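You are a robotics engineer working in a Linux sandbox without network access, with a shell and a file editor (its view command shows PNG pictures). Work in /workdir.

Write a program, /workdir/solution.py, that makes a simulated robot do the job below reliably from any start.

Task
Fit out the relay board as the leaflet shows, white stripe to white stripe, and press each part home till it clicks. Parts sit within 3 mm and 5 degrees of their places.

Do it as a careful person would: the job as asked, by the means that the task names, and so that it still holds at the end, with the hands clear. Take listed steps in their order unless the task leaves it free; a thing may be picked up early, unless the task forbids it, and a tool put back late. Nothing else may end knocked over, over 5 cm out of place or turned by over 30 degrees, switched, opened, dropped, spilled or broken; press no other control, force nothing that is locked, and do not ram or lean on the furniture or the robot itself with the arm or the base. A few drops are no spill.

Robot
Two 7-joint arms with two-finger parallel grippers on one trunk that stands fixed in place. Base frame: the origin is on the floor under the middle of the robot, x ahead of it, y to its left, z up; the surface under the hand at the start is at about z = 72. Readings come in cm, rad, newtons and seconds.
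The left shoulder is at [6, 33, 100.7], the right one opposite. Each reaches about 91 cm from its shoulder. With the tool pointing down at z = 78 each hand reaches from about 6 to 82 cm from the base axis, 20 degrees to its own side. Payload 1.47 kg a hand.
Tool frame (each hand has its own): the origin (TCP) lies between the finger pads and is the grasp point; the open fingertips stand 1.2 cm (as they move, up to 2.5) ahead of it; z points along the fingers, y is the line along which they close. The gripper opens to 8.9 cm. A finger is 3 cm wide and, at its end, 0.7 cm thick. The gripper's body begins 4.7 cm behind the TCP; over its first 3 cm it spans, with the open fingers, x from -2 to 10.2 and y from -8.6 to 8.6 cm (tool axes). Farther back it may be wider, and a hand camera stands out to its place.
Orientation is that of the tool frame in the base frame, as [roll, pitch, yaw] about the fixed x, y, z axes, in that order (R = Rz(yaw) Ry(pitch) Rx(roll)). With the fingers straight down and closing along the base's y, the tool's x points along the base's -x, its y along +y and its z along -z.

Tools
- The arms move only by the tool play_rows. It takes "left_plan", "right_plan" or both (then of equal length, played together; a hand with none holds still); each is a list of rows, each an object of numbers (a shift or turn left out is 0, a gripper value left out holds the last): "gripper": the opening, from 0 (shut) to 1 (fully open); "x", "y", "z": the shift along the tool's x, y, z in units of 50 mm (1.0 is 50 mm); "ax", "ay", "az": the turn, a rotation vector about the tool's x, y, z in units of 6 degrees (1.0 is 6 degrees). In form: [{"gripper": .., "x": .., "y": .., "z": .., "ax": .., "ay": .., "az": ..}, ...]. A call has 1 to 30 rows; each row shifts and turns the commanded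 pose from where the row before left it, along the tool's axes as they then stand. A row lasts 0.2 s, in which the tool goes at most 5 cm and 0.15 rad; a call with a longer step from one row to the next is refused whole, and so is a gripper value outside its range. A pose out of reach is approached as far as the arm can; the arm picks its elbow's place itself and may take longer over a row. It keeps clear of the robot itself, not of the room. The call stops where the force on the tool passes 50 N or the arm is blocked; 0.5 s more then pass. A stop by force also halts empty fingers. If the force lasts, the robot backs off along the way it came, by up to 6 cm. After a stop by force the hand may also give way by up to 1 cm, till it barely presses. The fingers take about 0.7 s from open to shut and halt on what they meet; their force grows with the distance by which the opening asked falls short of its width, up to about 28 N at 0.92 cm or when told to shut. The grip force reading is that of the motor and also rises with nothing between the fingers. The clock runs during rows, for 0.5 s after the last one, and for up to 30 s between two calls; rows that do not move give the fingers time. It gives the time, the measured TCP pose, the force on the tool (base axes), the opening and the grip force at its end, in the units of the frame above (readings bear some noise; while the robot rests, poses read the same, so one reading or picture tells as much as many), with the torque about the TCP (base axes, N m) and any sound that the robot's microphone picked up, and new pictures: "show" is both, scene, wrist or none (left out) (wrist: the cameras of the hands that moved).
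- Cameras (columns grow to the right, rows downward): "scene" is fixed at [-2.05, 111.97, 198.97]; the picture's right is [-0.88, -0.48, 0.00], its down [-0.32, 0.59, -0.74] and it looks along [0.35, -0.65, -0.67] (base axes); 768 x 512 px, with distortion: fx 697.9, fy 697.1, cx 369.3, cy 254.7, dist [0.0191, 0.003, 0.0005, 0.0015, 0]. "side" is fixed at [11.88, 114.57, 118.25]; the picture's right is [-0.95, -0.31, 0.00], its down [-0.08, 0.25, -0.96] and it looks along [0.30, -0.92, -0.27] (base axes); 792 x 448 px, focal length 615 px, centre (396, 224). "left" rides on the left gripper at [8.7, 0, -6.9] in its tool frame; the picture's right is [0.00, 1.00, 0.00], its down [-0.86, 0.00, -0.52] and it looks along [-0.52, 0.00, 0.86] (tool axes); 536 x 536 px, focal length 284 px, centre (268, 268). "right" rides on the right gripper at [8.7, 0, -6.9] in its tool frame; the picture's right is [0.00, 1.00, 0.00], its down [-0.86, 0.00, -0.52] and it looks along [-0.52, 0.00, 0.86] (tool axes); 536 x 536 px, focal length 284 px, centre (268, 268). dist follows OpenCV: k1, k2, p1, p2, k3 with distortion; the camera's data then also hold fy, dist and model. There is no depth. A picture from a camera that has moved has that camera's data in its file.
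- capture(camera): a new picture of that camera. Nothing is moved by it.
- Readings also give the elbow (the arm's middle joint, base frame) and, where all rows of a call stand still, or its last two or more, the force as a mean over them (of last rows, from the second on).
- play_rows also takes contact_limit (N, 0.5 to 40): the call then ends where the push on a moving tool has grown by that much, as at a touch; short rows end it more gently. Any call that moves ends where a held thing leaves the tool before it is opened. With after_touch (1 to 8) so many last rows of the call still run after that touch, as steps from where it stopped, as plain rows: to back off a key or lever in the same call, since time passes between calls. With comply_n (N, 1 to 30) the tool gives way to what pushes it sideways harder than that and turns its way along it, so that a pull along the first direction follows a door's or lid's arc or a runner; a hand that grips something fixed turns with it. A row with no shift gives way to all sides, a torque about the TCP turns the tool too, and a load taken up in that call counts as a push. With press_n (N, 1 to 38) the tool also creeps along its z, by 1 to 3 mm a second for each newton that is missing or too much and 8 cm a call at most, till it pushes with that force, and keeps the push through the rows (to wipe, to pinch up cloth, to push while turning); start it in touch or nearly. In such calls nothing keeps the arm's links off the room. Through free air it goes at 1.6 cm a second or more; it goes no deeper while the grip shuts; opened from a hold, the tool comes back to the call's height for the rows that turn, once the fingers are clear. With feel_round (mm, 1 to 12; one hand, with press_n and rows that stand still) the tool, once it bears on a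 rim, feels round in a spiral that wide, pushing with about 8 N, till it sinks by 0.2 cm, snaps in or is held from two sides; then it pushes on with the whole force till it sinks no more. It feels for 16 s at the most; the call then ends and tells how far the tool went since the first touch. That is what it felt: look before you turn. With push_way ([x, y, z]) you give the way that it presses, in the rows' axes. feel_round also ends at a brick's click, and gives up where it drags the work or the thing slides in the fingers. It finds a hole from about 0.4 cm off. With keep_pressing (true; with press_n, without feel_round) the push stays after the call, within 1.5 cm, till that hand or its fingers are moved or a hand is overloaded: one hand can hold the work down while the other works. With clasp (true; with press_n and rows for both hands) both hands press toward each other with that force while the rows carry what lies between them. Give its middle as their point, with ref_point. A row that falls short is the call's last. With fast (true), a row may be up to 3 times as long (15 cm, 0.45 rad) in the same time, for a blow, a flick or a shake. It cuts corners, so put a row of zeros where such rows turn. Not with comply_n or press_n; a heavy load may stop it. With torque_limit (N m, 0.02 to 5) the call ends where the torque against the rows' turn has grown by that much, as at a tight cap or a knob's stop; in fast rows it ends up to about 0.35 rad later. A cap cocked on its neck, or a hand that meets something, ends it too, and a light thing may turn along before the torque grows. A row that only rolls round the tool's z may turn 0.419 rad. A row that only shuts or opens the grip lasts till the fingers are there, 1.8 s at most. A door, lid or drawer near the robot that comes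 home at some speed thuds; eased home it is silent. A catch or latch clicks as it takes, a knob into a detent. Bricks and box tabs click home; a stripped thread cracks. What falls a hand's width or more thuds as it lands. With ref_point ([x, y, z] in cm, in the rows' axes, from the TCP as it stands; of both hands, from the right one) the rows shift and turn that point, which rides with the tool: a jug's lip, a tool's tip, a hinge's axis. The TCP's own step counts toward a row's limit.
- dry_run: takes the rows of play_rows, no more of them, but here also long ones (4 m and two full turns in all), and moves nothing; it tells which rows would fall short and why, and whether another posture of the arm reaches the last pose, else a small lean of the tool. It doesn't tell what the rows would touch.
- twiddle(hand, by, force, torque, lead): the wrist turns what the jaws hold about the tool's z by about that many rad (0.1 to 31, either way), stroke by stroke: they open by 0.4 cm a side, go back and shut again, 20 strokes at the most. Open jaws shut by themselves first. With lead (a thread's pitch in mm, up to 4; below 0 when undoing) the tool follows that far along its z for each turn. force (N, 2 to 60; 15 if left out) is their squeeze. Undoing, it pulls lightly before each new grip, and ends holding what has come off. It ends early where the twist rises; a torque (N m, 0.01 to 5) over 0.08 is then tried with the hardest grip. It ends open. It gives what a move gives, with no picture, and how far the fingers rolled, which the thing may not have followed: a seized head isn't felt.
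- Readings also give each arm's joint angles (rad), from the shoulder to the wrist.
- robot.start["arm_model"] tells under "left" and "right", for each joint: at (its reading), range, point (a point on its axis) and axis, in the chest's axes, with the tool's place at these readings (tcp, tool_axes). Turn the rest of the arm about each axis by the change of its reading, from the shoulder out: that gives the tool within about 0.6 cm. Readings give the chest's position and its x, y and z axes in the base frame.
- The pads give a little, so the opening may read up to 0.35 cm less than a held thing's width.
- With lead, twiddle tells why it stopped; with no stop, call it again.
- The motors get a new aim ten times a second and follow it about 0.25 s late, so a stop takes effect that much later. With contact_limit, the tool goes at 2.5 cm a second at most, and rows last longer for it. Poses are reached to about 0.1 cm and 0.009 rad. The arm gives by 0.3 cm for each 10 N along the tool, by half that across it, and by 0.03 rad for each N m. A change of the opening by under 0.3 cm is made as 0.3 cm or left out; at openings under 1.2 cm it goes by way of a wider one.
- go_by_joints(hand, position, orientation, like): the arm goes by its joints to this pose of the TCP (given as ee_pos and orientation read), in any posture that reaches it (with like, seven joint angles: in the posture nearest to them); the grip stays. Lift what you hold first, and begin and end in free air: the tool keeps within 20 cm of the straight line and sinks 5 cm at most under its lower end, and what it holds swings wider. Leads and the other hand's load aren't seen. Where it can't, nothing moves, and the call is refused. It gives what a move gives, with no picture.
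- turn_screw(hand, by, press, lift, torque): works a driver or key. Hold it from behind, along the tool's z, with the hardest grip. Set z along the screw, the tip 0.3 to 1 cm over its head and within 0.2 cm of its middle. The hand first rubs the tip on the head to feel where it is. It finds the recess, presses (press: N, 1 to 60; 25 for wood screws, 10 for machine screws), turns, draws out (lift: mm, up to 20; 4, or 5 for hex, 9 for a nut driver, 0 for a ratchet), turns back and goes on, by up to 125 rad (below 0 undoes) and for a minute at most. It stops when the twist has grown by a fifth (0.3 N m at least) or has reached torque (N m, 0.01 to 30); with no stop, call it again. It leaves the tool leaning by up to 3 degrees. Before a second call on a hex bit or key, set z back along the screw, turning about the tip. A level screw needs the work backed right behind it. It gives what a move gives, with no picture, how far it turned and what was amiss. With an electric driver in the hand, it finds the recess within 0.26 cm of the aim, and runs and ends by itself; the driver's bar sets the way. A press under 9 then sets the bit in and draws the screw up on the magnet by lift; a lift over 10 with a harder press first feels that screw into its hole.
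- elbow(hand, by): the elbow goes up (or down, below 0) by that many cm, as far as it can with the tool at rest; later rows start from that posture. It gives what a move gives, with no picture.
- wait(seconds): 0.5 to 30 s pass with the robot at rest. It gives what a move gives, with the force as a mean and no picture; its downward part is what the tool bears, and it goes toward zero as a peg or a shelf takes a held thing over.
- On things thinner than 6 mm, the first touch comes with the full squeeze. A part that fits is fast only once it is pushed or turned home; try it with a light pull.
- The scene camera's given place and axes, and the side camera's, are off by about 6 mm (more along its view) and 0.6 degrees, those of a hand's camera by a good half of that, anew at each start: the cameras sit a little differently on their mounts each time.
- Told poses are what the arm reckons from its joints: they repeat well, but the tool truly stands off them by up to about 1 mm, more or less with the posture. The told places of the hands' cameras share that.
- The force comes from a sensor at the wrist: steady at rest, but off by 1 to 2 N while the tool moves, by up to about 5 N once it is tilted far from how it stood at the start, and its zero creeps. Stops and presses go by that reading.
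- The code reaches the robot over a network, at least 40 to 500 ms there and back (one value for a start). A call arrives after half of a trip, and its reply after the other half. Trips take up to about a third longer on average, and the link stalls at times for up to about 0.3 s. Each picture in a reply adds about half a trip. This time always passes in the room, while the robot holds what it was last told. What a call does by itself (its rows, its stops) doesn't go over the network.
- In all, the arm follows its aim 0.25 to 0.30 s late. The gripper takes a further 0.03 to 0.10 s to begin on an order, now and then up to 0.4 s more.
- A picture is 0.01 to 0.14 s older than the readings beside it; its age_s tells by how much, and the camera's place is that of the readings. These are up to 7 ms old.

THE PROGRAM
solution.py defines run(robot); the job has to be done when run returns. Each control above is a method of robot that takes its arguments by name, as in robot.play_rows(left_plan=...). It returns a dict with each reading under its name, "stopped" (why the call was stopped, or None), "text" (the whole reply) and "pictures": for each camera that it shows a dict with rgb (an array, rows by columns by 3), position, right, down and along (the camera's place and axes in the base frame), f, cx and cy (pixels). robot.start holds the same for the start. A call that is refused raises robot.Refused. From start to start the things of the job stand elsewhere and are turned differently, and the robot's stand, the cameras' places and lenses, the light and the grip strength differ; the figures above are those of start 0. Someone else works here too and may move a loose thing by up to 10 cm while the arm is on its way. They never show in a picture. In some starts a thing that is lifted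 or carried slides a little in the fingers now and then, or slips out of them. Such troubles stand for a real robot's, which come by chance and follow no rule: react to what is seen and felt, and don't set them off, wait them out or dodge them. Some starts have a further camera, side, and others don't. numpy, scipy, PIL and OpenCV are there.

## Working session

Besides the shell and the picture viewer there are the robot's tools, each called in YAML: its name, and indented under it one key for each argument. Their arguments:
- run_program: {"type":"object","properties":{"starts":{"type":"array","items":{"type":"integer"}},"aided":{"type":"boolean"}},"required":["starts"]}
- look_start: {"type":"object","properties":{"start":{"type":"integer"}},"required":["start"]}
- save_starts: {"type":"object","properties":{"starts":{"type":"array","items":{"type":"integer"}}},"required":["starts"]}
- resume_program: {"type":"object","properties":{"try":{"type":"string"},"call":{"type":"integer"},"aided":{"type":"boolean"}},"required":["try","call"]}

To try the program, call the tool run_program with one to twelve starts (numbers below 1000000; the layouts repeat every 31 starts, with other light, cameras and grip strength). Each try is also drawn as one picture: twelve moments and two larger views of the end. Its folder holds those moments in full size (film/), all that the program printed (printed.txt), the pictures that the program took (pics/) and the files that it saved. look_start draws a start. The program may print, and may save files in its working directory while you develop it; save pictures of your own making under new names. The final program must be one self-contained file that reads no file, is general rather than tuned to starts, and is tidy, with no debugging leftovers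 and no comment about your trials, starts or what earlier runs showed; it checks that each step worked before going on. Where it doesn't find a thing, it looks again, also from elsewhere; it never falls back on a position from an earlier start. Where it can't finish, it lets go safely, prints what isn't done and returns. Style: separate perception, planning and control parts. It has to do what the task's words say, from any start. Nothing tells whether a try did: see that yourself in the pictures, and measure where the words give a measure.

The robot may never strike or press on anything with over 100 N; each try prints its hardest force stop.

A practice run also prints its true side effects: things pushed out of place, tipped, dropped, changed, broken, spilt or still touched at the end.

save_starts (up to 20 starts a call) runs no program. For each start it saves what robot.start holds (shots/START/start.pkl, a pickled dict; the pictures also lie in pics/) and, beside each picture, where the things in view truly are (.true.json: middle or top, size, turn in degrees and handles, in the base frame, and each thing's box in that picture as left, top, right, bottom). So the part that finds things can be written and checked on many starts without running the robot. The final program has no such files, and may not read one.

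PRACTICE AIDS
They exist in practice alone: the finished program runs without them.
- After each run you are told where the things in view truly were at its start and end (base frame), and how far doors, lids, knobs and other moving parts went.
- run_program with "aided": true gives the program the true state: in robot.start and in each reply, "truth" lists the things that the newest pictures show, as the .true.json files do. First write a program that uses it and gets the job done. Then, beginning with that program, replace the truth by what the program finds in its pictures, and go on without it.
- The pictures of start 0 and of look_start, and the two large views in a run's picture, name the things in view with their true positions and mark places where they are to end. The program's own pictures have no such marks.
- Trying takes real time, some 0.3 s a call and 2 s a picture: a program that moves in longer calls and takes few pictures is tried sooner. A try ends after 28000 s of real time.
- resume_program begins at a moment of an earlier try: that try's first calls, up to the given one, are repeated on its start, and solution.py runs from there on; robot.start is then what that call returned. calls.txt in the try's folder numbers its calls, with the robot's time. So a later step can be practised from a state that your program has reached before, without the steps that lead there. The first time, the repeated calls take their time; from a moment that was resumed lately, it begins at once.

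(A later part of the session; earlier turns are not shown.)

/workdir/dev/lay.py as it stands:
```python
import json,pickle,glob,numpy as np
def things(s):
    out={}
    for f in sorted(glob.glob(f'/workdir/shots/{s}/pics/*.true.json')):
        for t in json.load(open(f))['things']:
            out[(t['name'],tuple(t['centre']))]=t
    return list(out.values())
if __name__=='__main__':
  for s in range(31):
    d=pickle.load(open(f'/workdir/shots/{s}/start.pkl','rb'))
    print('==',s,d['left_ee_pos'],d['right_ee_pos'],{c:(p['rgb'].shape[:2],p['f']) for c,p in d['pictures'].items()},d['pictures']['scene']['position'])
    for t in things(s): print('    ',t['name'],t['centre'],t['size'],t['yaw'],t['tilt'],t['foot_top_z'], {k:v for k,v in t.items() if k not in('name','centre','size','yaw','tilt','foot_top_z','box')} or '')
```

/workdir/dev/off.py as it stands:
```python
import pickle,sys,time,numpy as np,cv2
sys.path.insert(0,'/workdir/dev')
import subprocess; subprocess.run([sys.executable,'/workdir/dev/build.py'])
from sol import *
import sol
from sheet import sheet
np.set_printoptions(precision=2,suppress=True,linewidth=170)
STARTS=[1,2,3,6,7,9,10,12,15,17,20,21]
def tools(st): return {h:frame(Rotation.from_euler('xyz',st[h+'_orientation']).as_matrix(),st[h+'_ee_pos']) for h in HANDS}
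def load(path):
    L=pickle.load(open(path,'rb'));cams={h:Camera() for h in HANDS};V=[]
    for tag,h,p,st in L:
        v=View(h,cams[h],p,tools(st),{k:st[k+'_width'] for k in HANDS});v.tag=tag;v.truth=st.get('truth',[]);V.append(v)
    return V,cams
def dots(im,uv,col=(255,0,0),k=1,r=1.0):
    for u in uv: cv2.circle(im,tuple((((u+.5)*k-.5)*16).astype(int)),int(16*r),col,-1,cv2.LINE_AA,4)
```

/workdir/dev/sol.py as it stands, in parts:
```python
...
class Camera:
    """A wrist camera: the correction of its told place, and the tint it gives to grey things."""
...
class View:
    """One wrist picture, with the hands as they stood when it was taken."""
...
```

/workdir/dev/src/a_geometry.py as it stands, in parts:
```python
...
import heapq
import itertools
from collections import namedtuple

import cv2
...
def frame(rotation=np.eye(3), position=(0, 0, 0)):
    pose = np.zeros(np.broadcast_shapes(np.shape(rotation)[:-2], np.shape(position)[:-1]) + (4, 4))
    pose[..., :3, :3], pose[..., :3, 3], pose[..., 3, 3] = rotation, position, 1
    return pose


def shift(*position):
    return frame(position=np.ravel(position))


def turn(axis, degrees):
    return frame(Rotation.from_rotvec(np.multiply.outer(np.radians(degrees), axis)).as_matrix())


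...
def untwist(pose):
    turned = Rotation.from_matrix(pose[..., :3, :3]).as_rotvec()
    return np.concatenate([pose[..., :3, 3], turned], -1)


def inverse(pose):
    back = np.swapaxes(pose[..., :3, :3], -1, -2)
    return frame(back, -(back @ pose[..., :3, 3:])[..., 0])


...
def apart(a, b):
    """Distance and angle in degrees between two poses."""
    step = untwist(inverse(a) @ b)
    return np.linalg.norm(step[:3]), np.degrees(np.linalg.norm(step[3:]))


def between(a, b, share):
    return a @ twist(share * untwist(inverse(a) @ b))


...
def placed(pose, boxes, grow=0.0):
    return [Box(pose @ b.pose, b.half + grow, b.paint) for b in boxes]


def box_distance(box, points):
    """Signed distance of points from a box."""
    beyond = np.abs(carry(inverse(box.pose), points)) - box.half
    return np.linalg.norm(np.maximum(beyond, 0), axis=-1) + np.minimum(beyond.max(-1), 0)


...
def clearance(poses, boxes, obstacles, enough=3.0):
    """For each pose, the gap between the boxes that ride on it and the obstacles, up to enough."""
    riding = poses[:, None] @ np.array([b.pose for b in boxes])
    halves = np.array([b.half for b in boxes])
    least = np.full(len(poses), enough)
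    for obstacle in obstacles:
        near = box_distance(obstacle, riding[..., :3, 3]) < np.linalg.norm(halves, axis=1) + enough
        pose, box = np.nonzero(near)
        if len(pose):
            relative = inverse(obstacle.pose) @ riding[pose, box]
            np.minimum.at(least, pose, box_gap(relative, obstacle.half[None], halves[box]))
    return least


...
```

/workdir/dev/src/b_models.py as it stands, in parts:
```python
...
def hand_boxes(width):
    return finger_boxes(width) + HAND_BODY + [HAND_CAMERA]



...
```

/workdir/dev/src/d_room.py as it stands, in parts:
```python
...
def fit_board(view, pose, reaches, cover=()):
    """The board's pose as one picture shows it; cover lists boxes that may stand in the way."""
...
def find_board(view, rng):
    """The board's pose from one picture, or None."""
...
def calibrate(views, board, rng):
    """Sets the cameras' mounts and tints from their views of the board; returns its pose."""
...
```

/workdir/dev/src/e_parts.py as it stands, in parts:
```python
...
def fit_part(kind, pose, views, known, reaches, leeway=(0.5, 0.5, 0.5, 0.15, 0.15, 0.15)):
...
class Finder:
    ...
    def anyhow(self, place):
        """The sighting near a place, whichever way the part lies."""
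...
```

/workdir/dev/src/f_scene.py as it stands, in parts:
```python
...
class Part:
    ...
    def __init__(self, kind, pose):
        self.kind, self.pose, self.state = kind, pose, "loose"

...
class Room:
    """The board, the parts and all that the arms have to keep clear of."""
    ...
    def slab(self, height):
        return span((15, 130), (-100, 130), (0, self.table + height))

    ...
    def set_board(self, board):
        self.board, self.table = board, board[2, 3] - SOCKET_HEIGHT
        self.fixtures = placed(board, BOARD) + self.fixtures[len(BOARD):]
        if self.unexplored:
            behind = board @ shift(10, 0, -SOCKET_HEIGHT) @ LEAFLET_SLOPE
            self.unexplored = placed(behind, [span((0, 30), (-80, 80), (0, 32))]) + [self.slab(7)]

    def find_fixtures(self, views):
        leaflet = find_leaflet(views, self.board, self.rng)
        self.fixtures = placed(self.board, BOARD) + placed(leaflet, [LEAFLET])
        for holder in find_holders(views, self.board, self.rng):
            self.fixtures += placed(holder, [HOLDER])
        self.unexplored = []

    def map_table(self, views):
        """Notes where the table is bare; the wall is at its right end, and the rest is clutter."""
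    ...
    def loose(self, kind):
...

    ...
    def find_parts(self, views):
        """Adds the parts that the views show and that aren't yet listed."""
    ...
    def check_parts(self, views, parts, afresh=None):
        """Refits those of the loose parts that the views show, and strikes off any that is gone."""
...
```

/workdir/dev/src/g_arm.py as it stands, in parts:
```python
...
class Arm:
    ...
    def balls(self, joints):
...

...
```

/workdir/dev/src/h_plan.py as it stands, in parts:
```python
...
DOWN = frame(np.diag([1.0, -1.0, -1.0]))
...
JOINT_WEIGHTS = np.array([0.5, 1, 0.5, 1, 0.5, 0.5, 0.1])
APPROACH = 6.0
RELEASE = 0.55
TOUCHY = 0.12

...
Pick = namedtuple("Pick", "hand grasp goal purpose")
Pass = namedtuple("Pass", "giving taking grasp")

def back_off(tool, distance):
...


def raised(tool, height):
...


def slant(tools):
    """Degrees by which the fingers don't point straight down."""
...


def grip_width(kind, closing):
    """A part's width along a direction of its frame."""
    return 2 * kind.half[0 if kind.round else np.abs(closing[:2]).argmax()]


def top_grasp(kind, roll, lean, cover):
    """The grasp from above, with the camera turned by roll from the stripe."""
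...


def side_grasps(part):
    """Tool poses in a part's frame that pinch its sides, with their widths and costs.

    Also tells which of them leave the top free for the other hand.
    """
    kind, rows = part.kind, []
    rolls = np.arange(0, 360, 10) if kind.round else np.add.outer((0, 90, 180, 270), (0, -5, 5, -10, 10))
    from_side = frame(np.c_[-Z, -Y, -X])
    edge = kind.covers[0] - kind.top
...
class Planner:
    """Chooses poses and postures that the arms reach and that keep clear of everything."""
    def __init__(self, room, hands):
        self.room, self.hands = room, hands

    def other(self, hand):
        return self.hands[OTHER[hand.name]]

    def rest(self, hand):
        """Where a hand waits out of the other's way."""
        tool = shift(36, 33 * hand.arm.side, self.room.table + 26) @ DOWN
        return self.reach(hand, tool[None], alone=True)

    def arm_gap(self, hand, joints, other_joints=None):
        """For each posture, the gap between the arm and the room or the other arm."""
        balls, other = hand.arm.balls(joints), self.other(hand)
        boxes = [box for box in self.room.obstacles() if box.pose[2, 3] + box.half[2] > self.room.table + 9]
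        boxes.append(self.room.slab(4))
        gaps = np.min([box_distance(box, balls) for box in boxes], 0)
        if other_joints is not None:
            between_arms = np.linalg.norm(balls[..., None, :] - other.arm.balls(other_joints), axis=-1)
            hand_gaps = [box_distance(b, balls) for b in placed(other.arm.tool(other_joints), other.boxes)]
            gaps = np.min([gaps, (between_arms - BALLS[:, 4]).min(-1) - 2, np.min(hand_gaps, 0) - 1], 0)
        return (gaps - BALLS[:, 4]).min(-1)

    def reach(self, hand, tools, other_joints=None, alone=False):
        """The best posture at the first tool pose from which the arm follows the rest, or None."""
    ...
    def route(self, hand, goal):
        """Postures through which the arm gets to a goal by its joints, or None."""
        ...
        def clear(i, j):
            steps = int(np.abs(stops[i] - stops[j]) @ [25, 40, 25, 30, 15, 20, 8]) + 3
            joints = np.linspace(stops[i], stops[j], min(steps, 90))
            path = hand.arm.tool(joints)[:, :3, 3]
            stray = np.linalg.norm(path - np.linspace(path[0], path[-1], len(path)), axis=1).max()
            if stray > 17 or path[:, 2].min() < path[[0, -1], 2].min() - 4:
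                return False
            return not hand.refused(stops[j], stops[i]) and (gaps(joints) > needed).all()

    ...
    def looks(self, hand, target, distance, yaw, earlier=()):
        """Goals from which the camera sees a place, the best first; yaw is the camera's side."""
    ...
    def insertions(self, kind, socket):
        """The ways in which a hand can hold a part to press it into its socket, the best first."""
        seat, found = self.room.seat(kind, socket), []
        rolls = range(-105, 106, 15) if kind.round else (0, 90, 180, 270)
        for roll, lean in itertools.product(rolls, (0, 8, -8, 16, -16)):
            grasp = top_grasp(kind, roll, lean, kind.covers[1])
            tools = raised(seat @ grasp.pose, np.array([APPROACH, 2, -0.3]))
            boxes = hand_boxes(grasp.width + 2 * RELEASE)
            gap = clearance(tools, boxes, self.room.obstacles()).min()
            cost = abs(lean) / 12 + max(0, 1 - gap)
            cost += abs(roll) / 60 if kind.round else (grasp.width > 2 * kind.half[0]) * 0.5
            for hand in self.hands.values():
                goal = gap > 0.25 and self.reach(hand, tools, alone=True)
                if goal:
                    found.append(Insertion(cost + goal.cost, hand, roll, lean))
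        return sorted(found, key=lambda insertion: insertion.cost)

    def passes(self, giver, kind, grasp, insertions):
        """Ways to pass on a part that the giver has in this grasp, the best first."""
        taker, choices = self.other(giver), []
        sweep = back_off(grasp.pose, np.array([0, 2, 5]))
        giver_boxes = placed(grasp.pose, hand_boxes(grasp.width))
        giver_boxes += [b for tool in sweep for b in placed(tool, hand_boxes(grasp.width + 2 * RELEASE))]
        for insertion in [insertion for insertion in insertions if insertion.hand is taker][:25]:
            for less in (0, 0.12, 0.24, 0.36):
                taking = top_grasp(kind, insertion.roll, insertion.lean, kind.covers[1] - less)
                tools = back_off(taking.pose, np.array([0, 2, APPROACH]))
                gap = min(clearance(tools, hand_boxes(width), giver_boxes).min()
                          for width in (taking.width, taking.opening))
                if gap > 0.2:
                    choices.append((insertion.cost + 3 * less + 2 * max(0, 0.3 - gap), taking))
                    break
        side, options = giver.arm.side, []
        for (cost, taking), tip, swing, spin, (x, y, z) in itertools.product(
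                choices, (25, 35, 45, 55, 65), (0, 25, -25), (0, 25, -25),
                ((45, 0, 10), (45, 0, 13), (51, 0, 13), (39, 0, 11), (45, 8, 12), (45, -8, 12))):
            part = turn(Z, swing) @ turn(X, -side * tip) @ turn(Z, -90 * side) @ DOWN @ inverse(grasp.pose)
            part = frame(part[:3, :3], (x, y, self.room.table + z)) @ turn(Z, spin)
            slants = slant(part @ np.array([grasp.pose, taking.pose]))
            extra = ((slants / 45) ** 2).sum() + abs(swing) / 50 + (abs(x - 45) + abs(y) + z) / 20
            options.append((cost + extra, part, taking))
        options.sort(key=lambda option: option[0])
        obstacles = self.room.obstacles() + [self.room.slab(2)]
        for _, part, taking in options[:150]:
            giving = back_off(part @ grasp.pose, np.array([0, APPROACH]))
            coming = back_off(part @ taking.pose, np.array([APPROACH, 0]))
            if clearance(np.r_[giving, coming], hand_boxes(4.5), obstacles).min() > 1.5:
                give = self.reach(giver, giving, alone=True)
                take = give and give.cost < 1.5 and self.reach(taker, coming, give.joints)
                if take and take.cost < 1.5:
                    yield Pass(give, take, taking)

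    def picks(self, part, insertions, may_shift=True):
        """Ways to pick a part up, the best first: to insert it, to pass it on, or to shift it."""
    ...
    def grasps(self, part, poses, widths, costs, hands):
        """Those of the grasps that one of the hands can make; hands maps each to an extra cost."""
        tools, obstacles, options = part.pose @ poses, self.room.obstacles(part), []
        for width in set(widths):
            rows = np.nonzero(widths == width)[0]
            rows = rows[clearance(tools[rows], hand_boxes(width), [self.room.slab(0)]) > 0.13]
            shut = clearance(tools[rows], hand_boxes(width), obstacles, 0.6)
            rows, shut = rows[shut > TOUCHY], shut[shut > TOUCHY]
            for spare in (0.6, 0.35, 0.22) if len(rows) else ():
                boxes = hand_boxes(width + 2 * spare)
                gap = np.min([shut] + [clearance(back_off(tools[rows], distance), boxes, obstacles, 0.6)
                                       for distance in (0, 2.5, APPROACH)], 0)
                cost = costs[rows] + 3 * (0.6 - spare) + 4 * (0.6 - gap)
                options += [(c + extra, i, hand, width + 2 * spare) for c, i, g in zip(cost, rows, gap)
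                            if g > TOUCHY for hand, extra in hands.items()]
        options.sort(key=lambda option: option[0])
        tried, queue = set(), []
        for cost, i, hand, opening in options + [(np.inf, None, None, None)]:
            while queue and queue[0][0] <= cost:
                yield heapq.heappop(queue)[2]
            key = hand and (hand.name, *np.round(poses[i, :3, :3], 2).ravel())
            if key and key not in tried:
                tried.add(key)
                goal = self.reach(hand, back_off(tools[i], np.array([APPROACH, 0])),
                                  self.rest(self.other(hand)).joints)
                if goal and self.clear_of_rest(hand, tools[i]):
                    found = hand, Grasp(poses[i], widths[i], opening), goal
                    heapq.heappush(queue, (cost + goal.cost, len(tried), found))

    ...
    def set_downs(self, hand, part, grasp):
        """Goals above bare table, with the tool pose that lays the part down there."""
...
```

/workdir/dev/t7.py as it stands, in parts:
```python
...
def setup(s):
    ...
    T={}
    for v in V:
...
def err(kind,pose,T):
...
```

```bash
cd /workdir/dev; python - <<'E'
s=open('src/h_plan.py').read()
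s=s.replace("turn(Z, -90 * side) @ DOWN @ inverse(grasp.pose)","turn(Z, 90 * side) @ DOWN @ inverse(grasp.pose)")
s=s.replace('''    return 2 * kind.half[0 if kind.round else np.abs(closing[:2]).argmax()]
''','''    return 2 * (kind.half[0] if kind.round else kind.corners[:, np.abs(closing[:2]).argmax()].max())
''')
s=s.replace("(grasp.width > 2 * kind.half[0]) * 0.5","(grasp.width > grip_width(kind, X)) * 0.5")
s=s.replace('''        self.room, self.hands = room, hands

''','''        self.room, self.hands = room, hands
        self.rests = {}
        for hand in hands.values():
            tool = shift(36, 33 * hand.arm.side, room.table + 26) @ turn(Z, 140 * hand.arm.side) @ DOWN
            self.rests[hand] = self.reach(hand, tool[None], alone=True)

''')
a=s.index('    def rest(self');b=s.index('    def arm_gap')
s=s[:a]+s[b:]
s=s.replace("self.rest(self.other(hand))","self.rests[self.other(hand)]")
s=s.replace("not hand.refused(stops[j], stops[i])","not hand.refused(stops[j])")
s=s.replace('''Pass = namedtuple("Pass", "giving taking grasp")''','''Pass = namedtuple("Pass", "giving taking insertion grasp")''')
a=s.index('    def passes(self');b=s.index('        side, options = giver.arm.side, []')
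s=s[:a]+'''    def passes(self, giver, kind, grasp, insertions):
        """Ways to pass on a part that the giver has in this grasp, the best first."""
        taker, choices = self.other(giver), []
        for insertion in [insertion for insertion in insertions if insertion.hand is taker][:25]:
            taking, cost = taking_grasp(kind, grasp, insertion)
            if taking:
                choices.append((insertion.cost + cost, insertion, taking))
'''+s[b:]
s=s.replace("for (cost, taking), tip, swing","for (cost, insertion, taking), tip, swing")
s=s.replace("choices, (25, 35, 45, 55, 65)","sorted(choices, key=lambda choice: choice[0])[:5], (25, 35, 45, 55, 65)")
s=s.replace("options.append((cost + extra, part, taking))","options.append((cost + extra, part, insertion, taking))").replace("for _, part, taking in options[:150]:","for _, part, insertion, taking in options[:150]:").replace("yield Pass(give, take, taking)","yield Pass(give, take, insertion, taking)")
s=s.replace('''def side_grasps(part):''','''def taking_grasp(kind, giving, insertion):
    """The deepest grasp for an insertion that keeps clear of the giving hand, and its cost."""
    giver = placed(giving.pose, hand_boxes(giving.width))
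    for tool in back_off(giving.pose, np.array([0, 2, 5])):
        giver += placed(tool, hand_boxes(giving.width + 2 * RELEASE))
    for less in (0, 0.1, 0.2, 0.3, 0.4):
        taking = top_grasp(kind, insertion.roll, insertion.lean, kind.covers[1] - less)
        tools = back_off(taking.pose, np.array([0, 2, APPROACH]))
        if all(clearance(tools, hand_boxes(width), giver, 0.3).min() > 0.2
               for width in (taking.width, taking.opening)):
            return taking, 3 * less
    return None, None


def side_grasps(part):''')
s=s.replace('''                goal = self.reach(hand, back_off(tools[i], np.array([APPROACH, 0])),
                                  self.rests[self.other(hand)].joints)
''','''                way = np.array([back_off(tools[i], APPROACH), tools[i], raised(tools[i], LIFT)])
                goal = self.reach(hand, way, self.rests[self.other(hand)].joints)
''')
s=s.replace("APPROACH = 6.0\n","APPROACH = 6.0\nLIFT = 7.0\n")
open('src/h_plan.py','w').write(s)
s=open('src/a_geometry.py').read()
s=s.replace("import itertools\n","import itertools\nimport re\n")
s=s.replace('''    least = np.full(len(poses), enough)
    for obstacle in obstacles:
        near = box_distance(obstacle, riding[..., :3, 3]) < np.linalg.norm(halves, axis=1) + enough
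        pose, box = np.nonzero(near)
''','''    least, middles = np.full(len(poses), float(enough)), riding[..., :3, 3]
    if not len(poses):
        return least
    radii, hubs = np.linalg.norm(halves, axis=1) + enough, middles.mean(0)
    strays = np.linalg.norm(middles - hubs, axis=-1).max(0)
    for obstacle in obstacles:
        if (box_distance(obstacle, hubs) > radii + strays).all():
            continue
        pose, box = np.nonzero(box_distance(obstacle, middles) < radii)
''')
open('src/a_geometry.py','w').write(s)
E
cat > src/i_control.py <<'E'
# ======================================================================================
# Control: the robot's tools
# ======================================================================================

ROW_SHIFT, ROW_TURN = 5.0, np.radians(6)
Load = namedtuple("Load", "part grasp")


class Setback(Exception):
    """A step didn't go as planned."""


class Hand:
    """One arm with its gripper and camera, as last read."""

    def __init__(self, name, start):
        self.name, self.camera = name, Camera()
        self.arm = Arm(1 if name == "left" else -1, start["chest position"])
        self.load, self.way_out, self.refusals = None, None, []
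        self.read(start)
        self.aim = self.tool

    def read(self, reply):
        turned = Rotation.from_euler("xyz", reply[self.name + "_orientation"]).as_matrix()
        self.tool = frame(turned, reply[self.name + "_ee_pos"])
        self.joints = np.array(reply[self.name + "_joint angles"])
        self.width = reply[self.name + "_width"]

    @property
    def boxes(self):
        """What rides on the tool, in its frame."""
        held = placed(inverse(self.load.grasp.pose), self.load.part.kind.boxes) if self.load else []
        return hand_boxes(self.width) + held

    @property
    def load_pose(self):
        return self.tool @ inverse(self.load.grasp.pose)

    def grips(self, grasp):
        return -0.5 < self.width - grasp.width < 0.35

    def refused(self, posture):
        return any(np.abs(posture - other).max() < 0.1 for other in self.refusals)


class Rig:
    """Plays the robot's tools and keeps the hands' readings."""

    def __init__(self, robot):
        self.robot, self.clicked = robot, False
        self.hands = {name: Hand(name, robot.start) for name in HANDS}

    def note(self, reply):
        for hand in self.hands.values():
            hand.read(reply)
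        self.clicked |= bool(re.search("heard.*(snap|click)", reply["text"]))
        return reply["stopped"]

    def picture(self, hand):
        picture = self.robot.capture(camera=hand.name)["pictures"][hand.name]
        tools = {name: each.tool for name, each in self.hands.items()}
        widths = {name: each.width for name, each in self.hands.items()}
        return View(hand.name, hand.camera, picture, tools, widths)

    def play(self, hand, rows, **options):
        try:
            return self.note(self.robot.play_rows(**{hand.name + "_plan": rows}, **options))
        except self.robot.Refused as refusal:
            raise Setback(f"the {hand.name} arm refused a move: {refusal}") from None

    def slide(self, hand, *tools, step=3.5, **options):
        """Moves the tool in straight lines through the poses; returns why it stopped short."""
        poses = [hand.aim]
        for tool in tools:
            start, (distance, angle) = poses[-1], apart(poses[-1], tool)
            count = int(max(distance / step, angle / 7)) + 1
            poses += [between(start, tool, (i + 1) / count) for i in range(count)]
        poses = np.array(poses)
        moves = untwist(inverse(poses[:-1]) @ poses[1:]) / np.repeat([ROW_SHIFT, ROW_TURN], 3)
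        rows = [dict(zip(("x", "y", "z", "ax", "ay", "az"), move.tolist())) for move in moves]
        stopped = self.play(hand, rows, **options)
        hand.aim = hand.tool if stopped or apart(hand.tool, tools[-1])[0] > 0.5 else tools[-1]
        return stopped

    def grip(self, hand, opening):
        self.play(hand, [{"gripper": float(np.clip(opening / FULL_OPEN, 0, 1))}])

    def swing(self, hand, tool, posture):
        """Goes to a pose by the joints; False if the robot refuses."""
        try:
            stopped = self.note(self.robot.go_by_joints(
                hand=hand.name, position=tool[:3, 3].tolist(), like=posture.tolist(),
                orientation=Rotation.from_matrix(tool[:3, :3]).as_euler("xyz").tolist()))
        except self.robot.Refused:
            hand.refusals.append(posture)
            return False
        arrived = apart(hand.tool, tool)[0] < 0.8
        hand.aim = tool if arrived and not stopped else hand.tool
        if stopped or not arrived:
            raise Setback(f"the {hand.name} arm didn't get where it was sent: {stopped}")
        return True

    def press(self, hand, force, **options):
        """Pushes straight down with a force, from where the tool is in touch."""
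        way = (hand.tool[:3, :3].T @ -Z).tolist()
        self.play(hand, [{"z": 0.0}] * 10, press_n=force, push_way=way, **options)
        hand.aim = hand.tool
E
cat > src/j_job.py <<'E'
# ======================================================================================
# Control: the job
# ======================================================================================

ATTEMPTS = 9
HOVER = BLADE_LENGTH + 0.7
# Looks of the left hand, mirrored for the right: the place from the board's middle, the camera's
# side and its distance.
BOARD_LOOKS = [((0, 3, 0), 180, 26), ((0, 3, 0), 90, 22), ((-3, 4, 0), 15, 21), ((-2, 4, 0), -90, 24)]
TABLE_LOOKS = [((-22, 22, -2), -150, 36), ((0, 30, -2), -140, 36), ((2, 22, -2), 140, 34),
               ((-20, 3, -2), 90, 30)]


class Job:
    """The steps of the job; each checks its result and raises Setback if that is amiss."""

    def __init__(self, robot):
        self.rig = Rig(robot)
        self.hands = list(self.rig.hands.values())
        wall = min((hand.arm.balls(hand.joints)[:, 1] - BALLS[:, 4]).min() for hand in self.hands)
        self.room = Room(wall - 0.3, np.random.default_rng(0))
        self.planner = Planner(self.room, self.rig.hands)
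        self.other = self.planner.other

    # ---------------------------------------------------------------- getting about

    def go(self, hand, goal):
        """Takes a hand to a goal through free air; False if there is no way."""
        for _ in range(3):
            postures = goal and self.planner.route(hand, goal)
            if not postures:
                return False
            tools = [hand.arm.tool(posture) for posture in postures[:-1]] + [goal.tool]
            if all(self.rig.swing(hand, tool, posture) for tool, posture in zip(tools, postures)):
                return True
        return False

    def park(self, hand):
        rest = self.planner.rests[hand]
        if apart(hand.tool, rest.tool)[0] > 1 and not self.go(hand, rest):
            self.rig.slide(hand, raised(hand.aim, 6), contact_limit=10)
            if not self.go(hand, self.planner.reach(hand, rest.tool[None])):
                raise Setback(f"the {hand.name} arm has no way to its rest")

    def leave(self, hand):
        """Draws a hand straight back from the work."""
        way_out, hand.way_out = hand.way_out, None
        if way_out is not None:
            self.rig.slide(hand, way_out)

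    def check_load(self, hand):
        if not hand.grips(hand.load.grasp):
            raise Setback(f"the {hand.load.part.kind.name} has left the {hand.name} hand")

    # ---------------------------------------------------------------- looking

    def look(self, hand, target, distance, yaw, earlier=()):
        """A list with a view of a place, or an empty one if the hand can't get one."""
        self.park(self.other(hand))
        if hand.width < FULL_OPEN - 0.3:
            self.rig.grip(hand, FULL_OPEN)
        for goal in itertools.islice(self.planner.looks(hand, target, distance, yaw, earlier), 4):
            if self.go(hand, goal):
                return [self.rig.picture(hand)]
        return []

    def look_round(self, hand, looks, turned=0):
        side, views = hand.arm.side, []
        for place, yaw, distance in looks:
            target = self.room.board[:3, 3] + np.multiply(place, [1, side, 1])
            views += self.look(hand, target, distance, side * yaw + turned)
        return views

    def seek_board(self):
        left, right = self.hands
        for hand, x, y, yaw in ((left, 60, -3, 170), (left, 56, 12, -150), (right, 58, -18, 160),
                                (right, 55, 0, -150), (left, 50, 25, 150)):
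            for view in self.look(hand, np.array([x, y, self.room.table]), 38, yaw):
                board = find_board(view, self.room.rng)
                if board is not None:
                    return shift(board[:3, 3]) @ turn(Z, np.degrees(untwist(board)[5])), view
        raise Setback("the board is nowhere to be seen")

    def survey(self):
        """Finds the board, sets the cameras right by it and maps the table."""
        room = self.room
        board, first = self.seek_board()
        room.set_board(board)
        near, far = [first], []
        for hand in self.hands:
            near += self.look_round(hand, BOARD_LOOKS)
            room.set_board(calibrate(near + far, room.board, room.rng))
            room.map_table([view for view in near if view.hand == hand.name])
            for look in TABLE_LOOKS:
                views = self.look_round(hand, [look])
                room.map_table(views)
                far += views
        room.set_board(calibrate(near + far, room.board, room.rng))
        room.find_fixtures(far + [first])
        room.map_table([])
        room.find_parts(near + far)

    def search(self, kind, near):
        """Looks for a missing part, first round the place where it last was."""
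        room, views = self.room, []
        if near is not None:
            place = np.array([*near[:2], room.table + 1])
            hand = self.nearer(place)
            for yaw in (180, 90 * hand.arm.side, 0):
                views += self.look(hand, place, 30, yaw, views)
                if len(views) > 1 and self.review(kind, views):
                    return
        for turned in (0, 50):
            for hand in self.hands:
                views += self.look_round(hand, TABLE_LOOKS + BOARD_LOOKS[:2], turned)
                if self.review(kind, views):
                    return
        raise Setback(f"the {kind.name} is nowhere to be seen")

    def review(self, kind, views):
        self.room.check_parts(views, self.room.parts)
        self.room.find_parts(views)
        return self.room.loose(kind)

    def nearer(self, place):
        return min(self.hands, key=lambda hand: np.linalg.norm(place - hand.arm.shoulder))

    def inspect(self, part, hand):
        """Two close views of a part, by which it and its neighbours are refitted."""
        room, views = self.room, []
        heading = np.degrees(np.arctan2(part.pose[1, 2], part.pose[0, 2]))
        for turned in (50, -50):
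            views += self.look(hand, part.place, 18, heading + turned, views)
        if len(views) < 2:
            hand = self.other(hand)
            for turned in (50, -50):
                views += self.look(hand, part.place, 20, heading + turned, views)
        room.check_parts(views, [part], afresh=part)
        room.check_parts(views, [other for other in room.parts
                                 if other is not part and np.linalg.norm(other.place - part.place) < 9])
        if part not in room.parts:
            room.find_parts(views)
            raise Setback(f"the {part.kind.name} isn't where it was")
        return views

    def sight_load(self, hand, views):
        """Measures anew how a part sits in a hand, by the first view above all."""
        self.check_load(hand)
        part, grasp = hand.load
        finder = self.room.finder(part.kind, hand.load_pose[:3, 3], views, part)
        sighting = finder.near(hand.load_pose)
        if sighting.support < 0.5:
            sighting = max(sighting, finder.anyhow(hand.load_pose[:3, 3]), key=merit)
        if sighting.support < 0.35:
            raise Setback(f"the {part.kind.name} can't be made out in the hand")
        pose = sighting.pose
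        if len(views) > 1:
            pose = fit_part(part.kind, pose, views[:1], [], (2, 1.5), [0.05] * 3 + [0.01] * 3).pose
        hand.load = Load(part, grasp._replace(pose=inverse(pose) @ hand.tool))

    # ---------------------------------------------------------------- handling

    def pick(self, part, insertions):
        """Picks a part up; returns the plan by which it did."""
        guess = next(self.planner.picks(part, insertions), None)
        views = self.inspect(part, guess.hand if guess else self.nearer(part.place))
        for plan in itertools.islice(self.planner.picks(part, insertions), 6):
            self.park(self.other(plan.hand))
            self.rig.grip(plan.hand, plan.grasp.opening)
            if self.go(plan.hand, plan.goal):
                break
        else:
            raise Setback(f"there is no way to take the {part.kind.name}")
        hand, grasp, known = plan.hand, plan.grasp, self.room.known(part)
        view = self.rig.picture(hand)
        fit = fit_part(part.kind, part.pose, [view], known, (4, 2.5, 1.5), [0.1] * 3 + [0.02] * 3)
        if fit.support < 0.35 or apart(fit.pose, part.pose)[0] > 0.4:
            self.room.parts.remove(part)
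            raise Setback(f"the {part.kind.name} has moved")
        part.pose = fit_part(part.kind, fit.pose, [view] + views, known, (2, 1.5)).pose
        tool = part.pose @ grasp.pose
        tool = raised(tool, max(0, 0.13 - clearance(tool[None], hand_boxes(grasp.width),
                                                    [self.room.slab(0)])[0]))
        hand.way_out = back_off(tool, APPROACH)
        if self.rig.slide(hand, back_off(tool, APPROACH - 1.5), tool, step=1.0, contact_limit=6):
            if apart(hand.tool, tool)[0] > 0.3:
                raise Setback(f"the fingers met something on their way to the {part.kind.name}")
            self.rig.slide(hand, back_off(hand.tool, 0.15))
        self.rig.grip(hand, 0)
        if not hand.grips(grasp):
            self.rig.grip(hand, max(grasp.opening, hand.width + 0.6))
            raise Setback(f"the fingers missed the {part.kind.name}")
        hand.load = Load(part, grasp._replace(pose=inverse(part.pose) @ hand.tool))
        part.state, hand.way_out = "held", raised(tool, LIFT)
        self.leave(hand)
        self.check_load(hand)
        return plan

    def set_down(self, hand):
        """Lays the held part on a free spot of the table."""
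        self.park(self.other(hand))
        part = hand.load.part
        for goal in itertools.islice(self.planner.set_downs(hand, part, hand.load.grasp), 6):
            if self.go(hand, goal):
                break
        else:
            raise Setback(f"there is no place to lay the {part.kind.name} down")
        self.check_load(hand)
        hand.way_out = goal.tool
        self.rig.slide(hand, raised(goal.tool, -APPROACH - 0.1), step=0.6, contact_limit=4)
        self.release(hand, "loose")
        self.leave(hand)

    def release(self, hand, state):
        part, grasp = hand.load
        part.pose, part.state, hand.load = hand.load_pose, state, None
        self.rig.grip(hand, grasp.width + 2 * RELEASE)

    def present(self, giver, insertions):
        """Brings both hands to a hand-over; returns its plan."""
        taker, (part, grasp) = self.other(giver), giver.load
        for plan in itertools.islice(self.planner.passes(giver, part.kind, grasp, insertions), 8):
            if apart(giver.tool, plan.giving.tool)[0] > 0.2:
                self.park(taker)
                if not self.go(giver, plan.giving):
                    continue
            self.check_load(giver)
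            self.rig.grip(taker, FULL_OPEN)
            if self.go(taker, plan.taking):
                return plan
        raise Setback(f"there is no way to pass the {part.kind.name} on")

    def pass_on(self, giver, insertions):
        """Passes the held part to the other hand, which takes it by its top."""
        taker, part = self.other(giver), giver.load.part
        for _ in range(3):
            plan = self.present(giver, insertions)
            self.sight_load(giver, [self.rig.picture(taker), self.rig.picture(giver)])
            grasp, _ = taking_grasp(part.kind, giver.load.grasp, plan.insertion)
            if grasp and apart(back_off(giver.load_pose @ grasp.pose, APPROACH), taker.tool)[1] < 22:
                break
        else:
            raise Setback(f"the {part.kind.name} sits badly for passing on")
        pose = giver.load_pose
        tool = pose @ grasp.pose
        taker.way_out = back_off(tool, APPROACH)
        self.rig.grip(taker, grasp.opening)
        if self.rig.slide(taker, back_off(tool, APPROACH - 1.5), tool, step=1.0, contact_limit=6):
            raise Setback(f"the fingers met something on their way to the {part.kind.name}")
        self.rig.grip(taker, 0)
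        if not taker.grips(grasp):
            self.rig.grip(taker, max(grasp.opening, taker.width + 0.6))
            raise Setback(f"the fingers missed the {part.kind.name}")
        taker.load, taker.way_out = Load(part, grasp._replace(pose=inverse(pose) @ taker.tool)), None
        giver.way_out = back_off(giver.aim, APPROACH)
        self.release(giver, "held")
        self.leave(giver)
        self.check_load(taker)
        return taker

    def line_up(self, hand, socket, seat):
        """Hovers over the socket and returns the part's seat as this hand's camera sees it."""
        kind = hand.load.part.kind
        self.rig.slide(hand, raised(seat @ hand.load.grasp.pose, HOVER), step=1.5, contact_limit=5)
        view = self.rig.picture(hand)
        self.sight_load(hand, [view])
        cover = self.room.known()[len(BOARD):] + placed(hand.load_pose, kind.boxes)
        fit = fit_board(view, self.room.board, (5, 3, 2, 1.5), cover)
        if fit.support < 0.4:
            return seat
        seen = self.room.seat(kind, socket, fit.pose)
        return frame(seat[:3, :3], seen[:3, 3])

    def insert(self, hand, socket):
        """Sets the held part's blades into the socket and presses it home."""
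        part = hand.load.part
        seat = self.room.seat(part.kind, socket)
        if not len(part.kind.stripe):
            seat = max(seat @ turn(Z, part.kind.rolls), key=lambda pose: pose[:3, 0] @ part.facing)
        self.park(self.other(hand))
        tools = raised(seat @ hand.load.grasp.pose, np.array([APPROACH, 2, -0.3]))
        if not self.go(hand, self.planner.reach(hand, tools)):
            raise Setback(f"there is no way to {socket}")
        self.check_load(hand)
        hand.way_out, self.rig.clicked = tools[0], False
        for attempt in range(4):
            seat = self.line_up(hand, socket, seat)
            tool = seat @ hand.load.grasp.pose
            if apart(tool, tools[2])[1] > 20:
                raise Setback(f"the {part.kind.name} sits badly in the hand")
            self.rig.slide(hand, raised(tool, HOVER - 0.15))
            self.rig.slide(hand, raised(tool, -0.3), step=0.2, contact_limit=4)
            self.check_load(hand)
            on_top = hand.tool[2, 3] - tool[2, 3] > 0.7 * BLADE_LENGTH
            if on_top and attempt > 0:
                self.rig.press(hand, 20, feel_round=4)
                on_top = hand.tool[2, 3] - tool[2, 3] > 0.7 * BLADE_LENGTH
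            for force in () if on_top else (22, 34):
                if not self.rig.clicked:
                    self.rig.press(hand, force)
            if self.rig.clicked:
                break
        else:
            raise Setback(f"the {part.kind.name} doesn't go into {socket}")
        hand.way_out = raised(hand.tool, APPROACH)
        self.release(hand, "seated")
        part.pose = seat
        self.leave(hand)
        self.confirm(part, seat, [self.rig.picture(hand)])

    def confirm(self, part, seat, views):
        sighting = self.room.finder(part.kind, part.place, views, part).near(seat)
        distance, angle = apart(sighting.pose, seat)
        if sighting.fill.min() < 0.05 and sighting.support < 0.3:
            self.room.parts.remove(part)
            raise Setback(f"the {part.kind.name} isn't in its socket")

    # ---------------------------------------------------------------- the whole

    def recover(self):
        """Gets both hands clear and empty."""
        for hand in self.hands:
            hand.refusals.clear()
            self.leave(hand)
        for hand in self.hands:
            if hand.load and hand.width < 0.5:
                self.room.parts.remove(hand.load.part)
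                hand.load = None
            if hand.load:
                self.set_down(hand)

    def fit(self, kind, socket):
        """Gets a part of this kind into a socket; False if that fails time and again."""
        last_seen = None
        for _ in range(ATTEMPTS):
            try:
                self.recover()
                if not self.room.loose(kind):
                    self.search(kind, last_seen)
                insertions = self.planner.insertions(kind, socket)
                part = min(self.room.loose(kind), key=lambda part: part.failures)
                last_seen = part.place
                part.failures += 1
                plan = self.pick(part, insertions)
                if plan.purpose == "shift":
                    part.failures -= 1
                    self.set_down(plan.hand)
                    continue
                hand = plan.hand if plan.purpose == "insert" else self.pass_on(plan.hand, insertions)
                self.insert(hand, socket)
                return True
            except Setback as setback:
                print(f"{socket}: {setback}; trying again")
                last_seen = next((hand.tool[:3, 3] for hand in self.hands if hand.load), last_seen)
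        return False

    def finish(self):
        for step in (self.recover, *(functools.partial(self.park, hand) for hand in self.hands)):
            try:
                step()
            except Setback as setback:
                print(setback)


def run(robot):
    job, to_do = Job(robot), list(LEAFLET_ORDER)
    try:
        job.survey()
        to_do = [(name, socket) for name, socket in to_do if not job.fit(KINDS[name], socket)]
    except Setback as setback:
        print(setback)
    job.finish()
    for name, socket in to_do:
        print(f"Not done: {name} into {socket}")
    if not to_do:
        print("All parts are pressed home.")
E
python - <<'E'
s=open('/workdir/dev/src/f_scene.py').read()
s=s.replace('''self.kind, self.pose, self.state = kind, pose, "loose"''','''self.kind, self.pose, self.state, self.failures = kind, pose, "loose", 0''')
open('/workdir/dev/src/f_scene.py','w').write(s)
s=open('/workdir/dev/src/j_job.py').read()
s=s.replace('''        if not len(part.kind.stripe):
            seat = max(seat @ turn(Z, part.kind.rolls), key=lambda pose: pose[:3, 0] @ part.facing)
''','')
open('/workdir/dev/src/j_job.py','w').write(s)
s=open('/workdir/dev/src/h_plan.py').read()
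open('/workdir/dev/src/h_plan.py','w').write(s)
E
cat > t11.py <<'E'
from t7 import *
import types
for s in map(int,sys.argv[1:]):
    V,B,known,T=setup(s);t0=time.time()
    st=pickle.load(open(f'/workdir/shots/{s}/start.pkl','rb'))
    job=Job(types.SimpleNamespace(start=st));room=job.room;P=job.planner
    w0=room.wall
    r=[P.route(h,P.rests[h]) for h in job.hands]
    room.set_board(B);V=[v for v in V if v.tag in('survey','board')]
    room.map_table(V);room.find_fixtures([v for v in V if v.tag=='survey']);room.map_table([]);room.find_parts(V)
    print('==',s,'wall %.1f -> %.1f'%(w0,room.wall-B[1,3]),'clutter',len(room.clutter),'parts',len(room.parts),'routes',[x and len(x) for x in r],'t %.1f'%(time.time()-t0))
    for h in job.hands: h.joints=P.rests[h].joints;h.tool=P.rests[h].tool
    for name,sock in LEAFLET_ORDER:
        k=KINDS[name];t0=time.time()
        if not room.loose(k): print('  missing',name);continue
        part=room.loose(k)[0];e=err(k,part.pose,T)
        ins=P.insertions(k,sock);t1=time.time()
        p=next(P.picks(part,ins),None);t2=time.time()
        msg='NO PICK'
        if p:
            msg='%s %s slant %.0f open %.2f cost %.1f'%(p.purpose,p.hand.name,slant(p.goal.tool),p.grasp.opening-p.grasp.width,p.goal.cost)
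            if p.purpose=='pass':
                q=next(P.passes(p.hand,k,p.grasp,ins));msg+=' | roll %d lean %d cost %.1f slants %.0f %.0f'%(q.insertion.roll,q.insertion.lean,q.insertion.cost,slant(q.giving.tool),slant(q.taking.tool))
        print('  %-8s e %.2f ins L%d R%d'%(sock,np.linalg.norm(e[0]),sum(i.hand.name=='left' for i in ins),sum(i.hand.name=='right' for i in ins)),msg,'t %.1f %.1f'%(t1-t0,t2-t1))
        part.state='seated';part.pose=room.seat(k,sock)
E
python t11.py 1 2 7
```

```text
== 1 wall -49.8 -> -47.9 clutter 9 parts 6 routes [1, 1] t 16.7
  MAIN     e 0.18 ins L20 R12 pass right slant 0 open 1.20 cost 0.1 | roll 0 lean 0 cost 0.0 slants 45 45 t 0.2 0.4
  COIL 1   e 0.04 ins L18 R16 pass left slant 5 open 1.20 cost 0.0 | roll 90 lean 0 cost 0.0 slants 45 40 t 0.2 0.4
  COIL 2   e 0.09 ins L12 R18 pass right slant 5 open 1.20 cost 0.0 | roll 90 lean 0 cost 0.1 slants 45 40 t 0.2 0.3
  COIL 3   e 0.07 ins L8 R20 pass left slant 16 open 1.20 cost 0.0 | roll 90 lean 0 cost 0.0 slants 45 45 t 0.2 0.4
  24 V IN  e 0.25 ins L20 R20 pass right slant 0 open 1.20 cost 0.0 | roll 90 lean 0 cost 0.1 slants 45 45 t 0.2 0.3
  FUSE     e 0.22 ins L20 R20 shift left slant 24 open 1.20 cost 0.0 t 0.2 0.2
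  missing capacitor
== 2 wall -49.9 -> -48.0 clutter 8 parts 6 routes [1, 2] t 16.0
  MAIN     e 0.19 ins L14 R6 pass right slant 0 open 1.20 cost 0.1 | roll 0 lean 0 cost 0.0 slants 45 45 t 0.2 0.4
  COIL 1   e 0.19 ins L12 R8 pass right slant 1 open 1.20 cost 0.0 | roll 0 lean 8 cost 1.0 slants 45 46 t 0.2 0.4
  COIL 2   e 0.16 ins L6 R14 pass left slant 1 open 1.20 cost 0.0 | roll 90 lean 0 cost 0.1 slants 45 45 t 0.2 0.3
  COIL 3   e 0.14 ins L2 R18 pass right slant 18 open 1.20 cost 0.0 | roll 0 lean 16 cost 2.2 slants 41 40 t 0.2 0.3
  24 V IN  e 0.10 ins L20 R16 pass left slant 2 open 1.20 cost 0.0 | roll 90 lean 0 cost 0.1 slants 45 45 t 0.2 0.3
  missing fuse
  4700 uF  e 0.30 ins L47 R75 pass left slant 5 open 1.20 cost 0.3 | roll 0 lean 0 cost 0.0 slants 45 45 t 0.8 0.4
== 7 wall -42.9 -> -47.9 clutter 27 parts 7 routes [1, 1] t 13.5
  MAIN     e 0.09 ins L8 R19 pass left slant 1 open 1.20 cost 0.3 | roll 0 lean 0 cost 0.0 slants 45 45 t 0.2 0.5
  COIL 1   e 0.07 ins L4 R19 pass left slant 10 open 1.20 cost 0.0 | roll 90 lean 0 cost 0.0 slants 45 40 t 0.2 0.3
  COIL 2   e 0.13 ins L0 R20 pass left slant 1 open 1.20 cost 0.0 | roll 90 lean 0 cost 0.0 slants 45 45 t 0.2 0.4
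  COIL 3   e 0.11 ins L0 R20 shift right slant 9 open 1.20 cost 0.0 t 0.2 0.9
  24 V IN  e 0.13 ins L16 R20 pass left slant 0 open 1.20 cost 0.0 | roll 90 lean 0 cost 0.1 slants 45 45 t 0.2 0.3
  FUSE     e 0.11 ins L8 R20 shift left slant 8 open 1.20 cost 0.0 t 0.3 0.1
  4700 uF  e 0.11 ins L8 R75 pass left slant 10 open 1.20 cost 0.1 | roll 0 lean 0 cost 0.0 slants 35 45 t 0.8 0.6
```

```bash
cd /workdir; ls; ls dev dev/src; wc -l dev/src/*.py; cat dev/build.py
```

```text
dev
pics
runs
shots
solution.py
start0
dev:
__pycache__
a.png
b.png
base.py
board0.pkl
build.py
cal.pkl
col.pkl
exp.py
inst.pkl
kin.py
kin0.py
lay.py
meas.py
measboard.py
measfing.py
measpart.py
measslot.py
off.py
ortho.py
room.pkl
scene0.png
scene1.png
scene2.png
sheet.py
sol.py
src
t1.py
t10.py
t10b.py
t11.py
t2.py
t3.py
t3b.py
t4.py
t5.py
t6.py
t7.py
t8.py
t9.py
v.py
w0.png
w1.png

dev/src:
a_geometry.py
b_models.py
c_vision.py
d_room.py
e_parts.py
f_scene.py
g_arm.py
h_plan.py
i_control.py
j_job.py
  174 dev/src/a_geometry.py
  203 dev/src/b_models.py
  161 dev/src/c_vision.py
  164 dev/src/d_room.py
  205 dev/src/e_parts.py
  132 dev/src/f_scene.py
   89 dev/src/g_arm.py
  340 dev/src/h_plan.py
  107 dev/src/i_control.py
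  374 dev/src/j_job.py
 1949 total
import glob,sys
src=''.join(open(f).read().rstrip('\n')+'\n\n\n' for f in sorted(glob.glob('/workdir/dev/src/*.py'))).rstrip('\n')+'\n'
open('/workdir/dev/sol.py','w').write(src)
if len(sys.argv)>1:
    hook='' if sys.argv[1]=='final' else '\n\n'+open('/workdir/dev/hook.py').read()
    open('/workdir/solution.py','w').write(src+hook)
```

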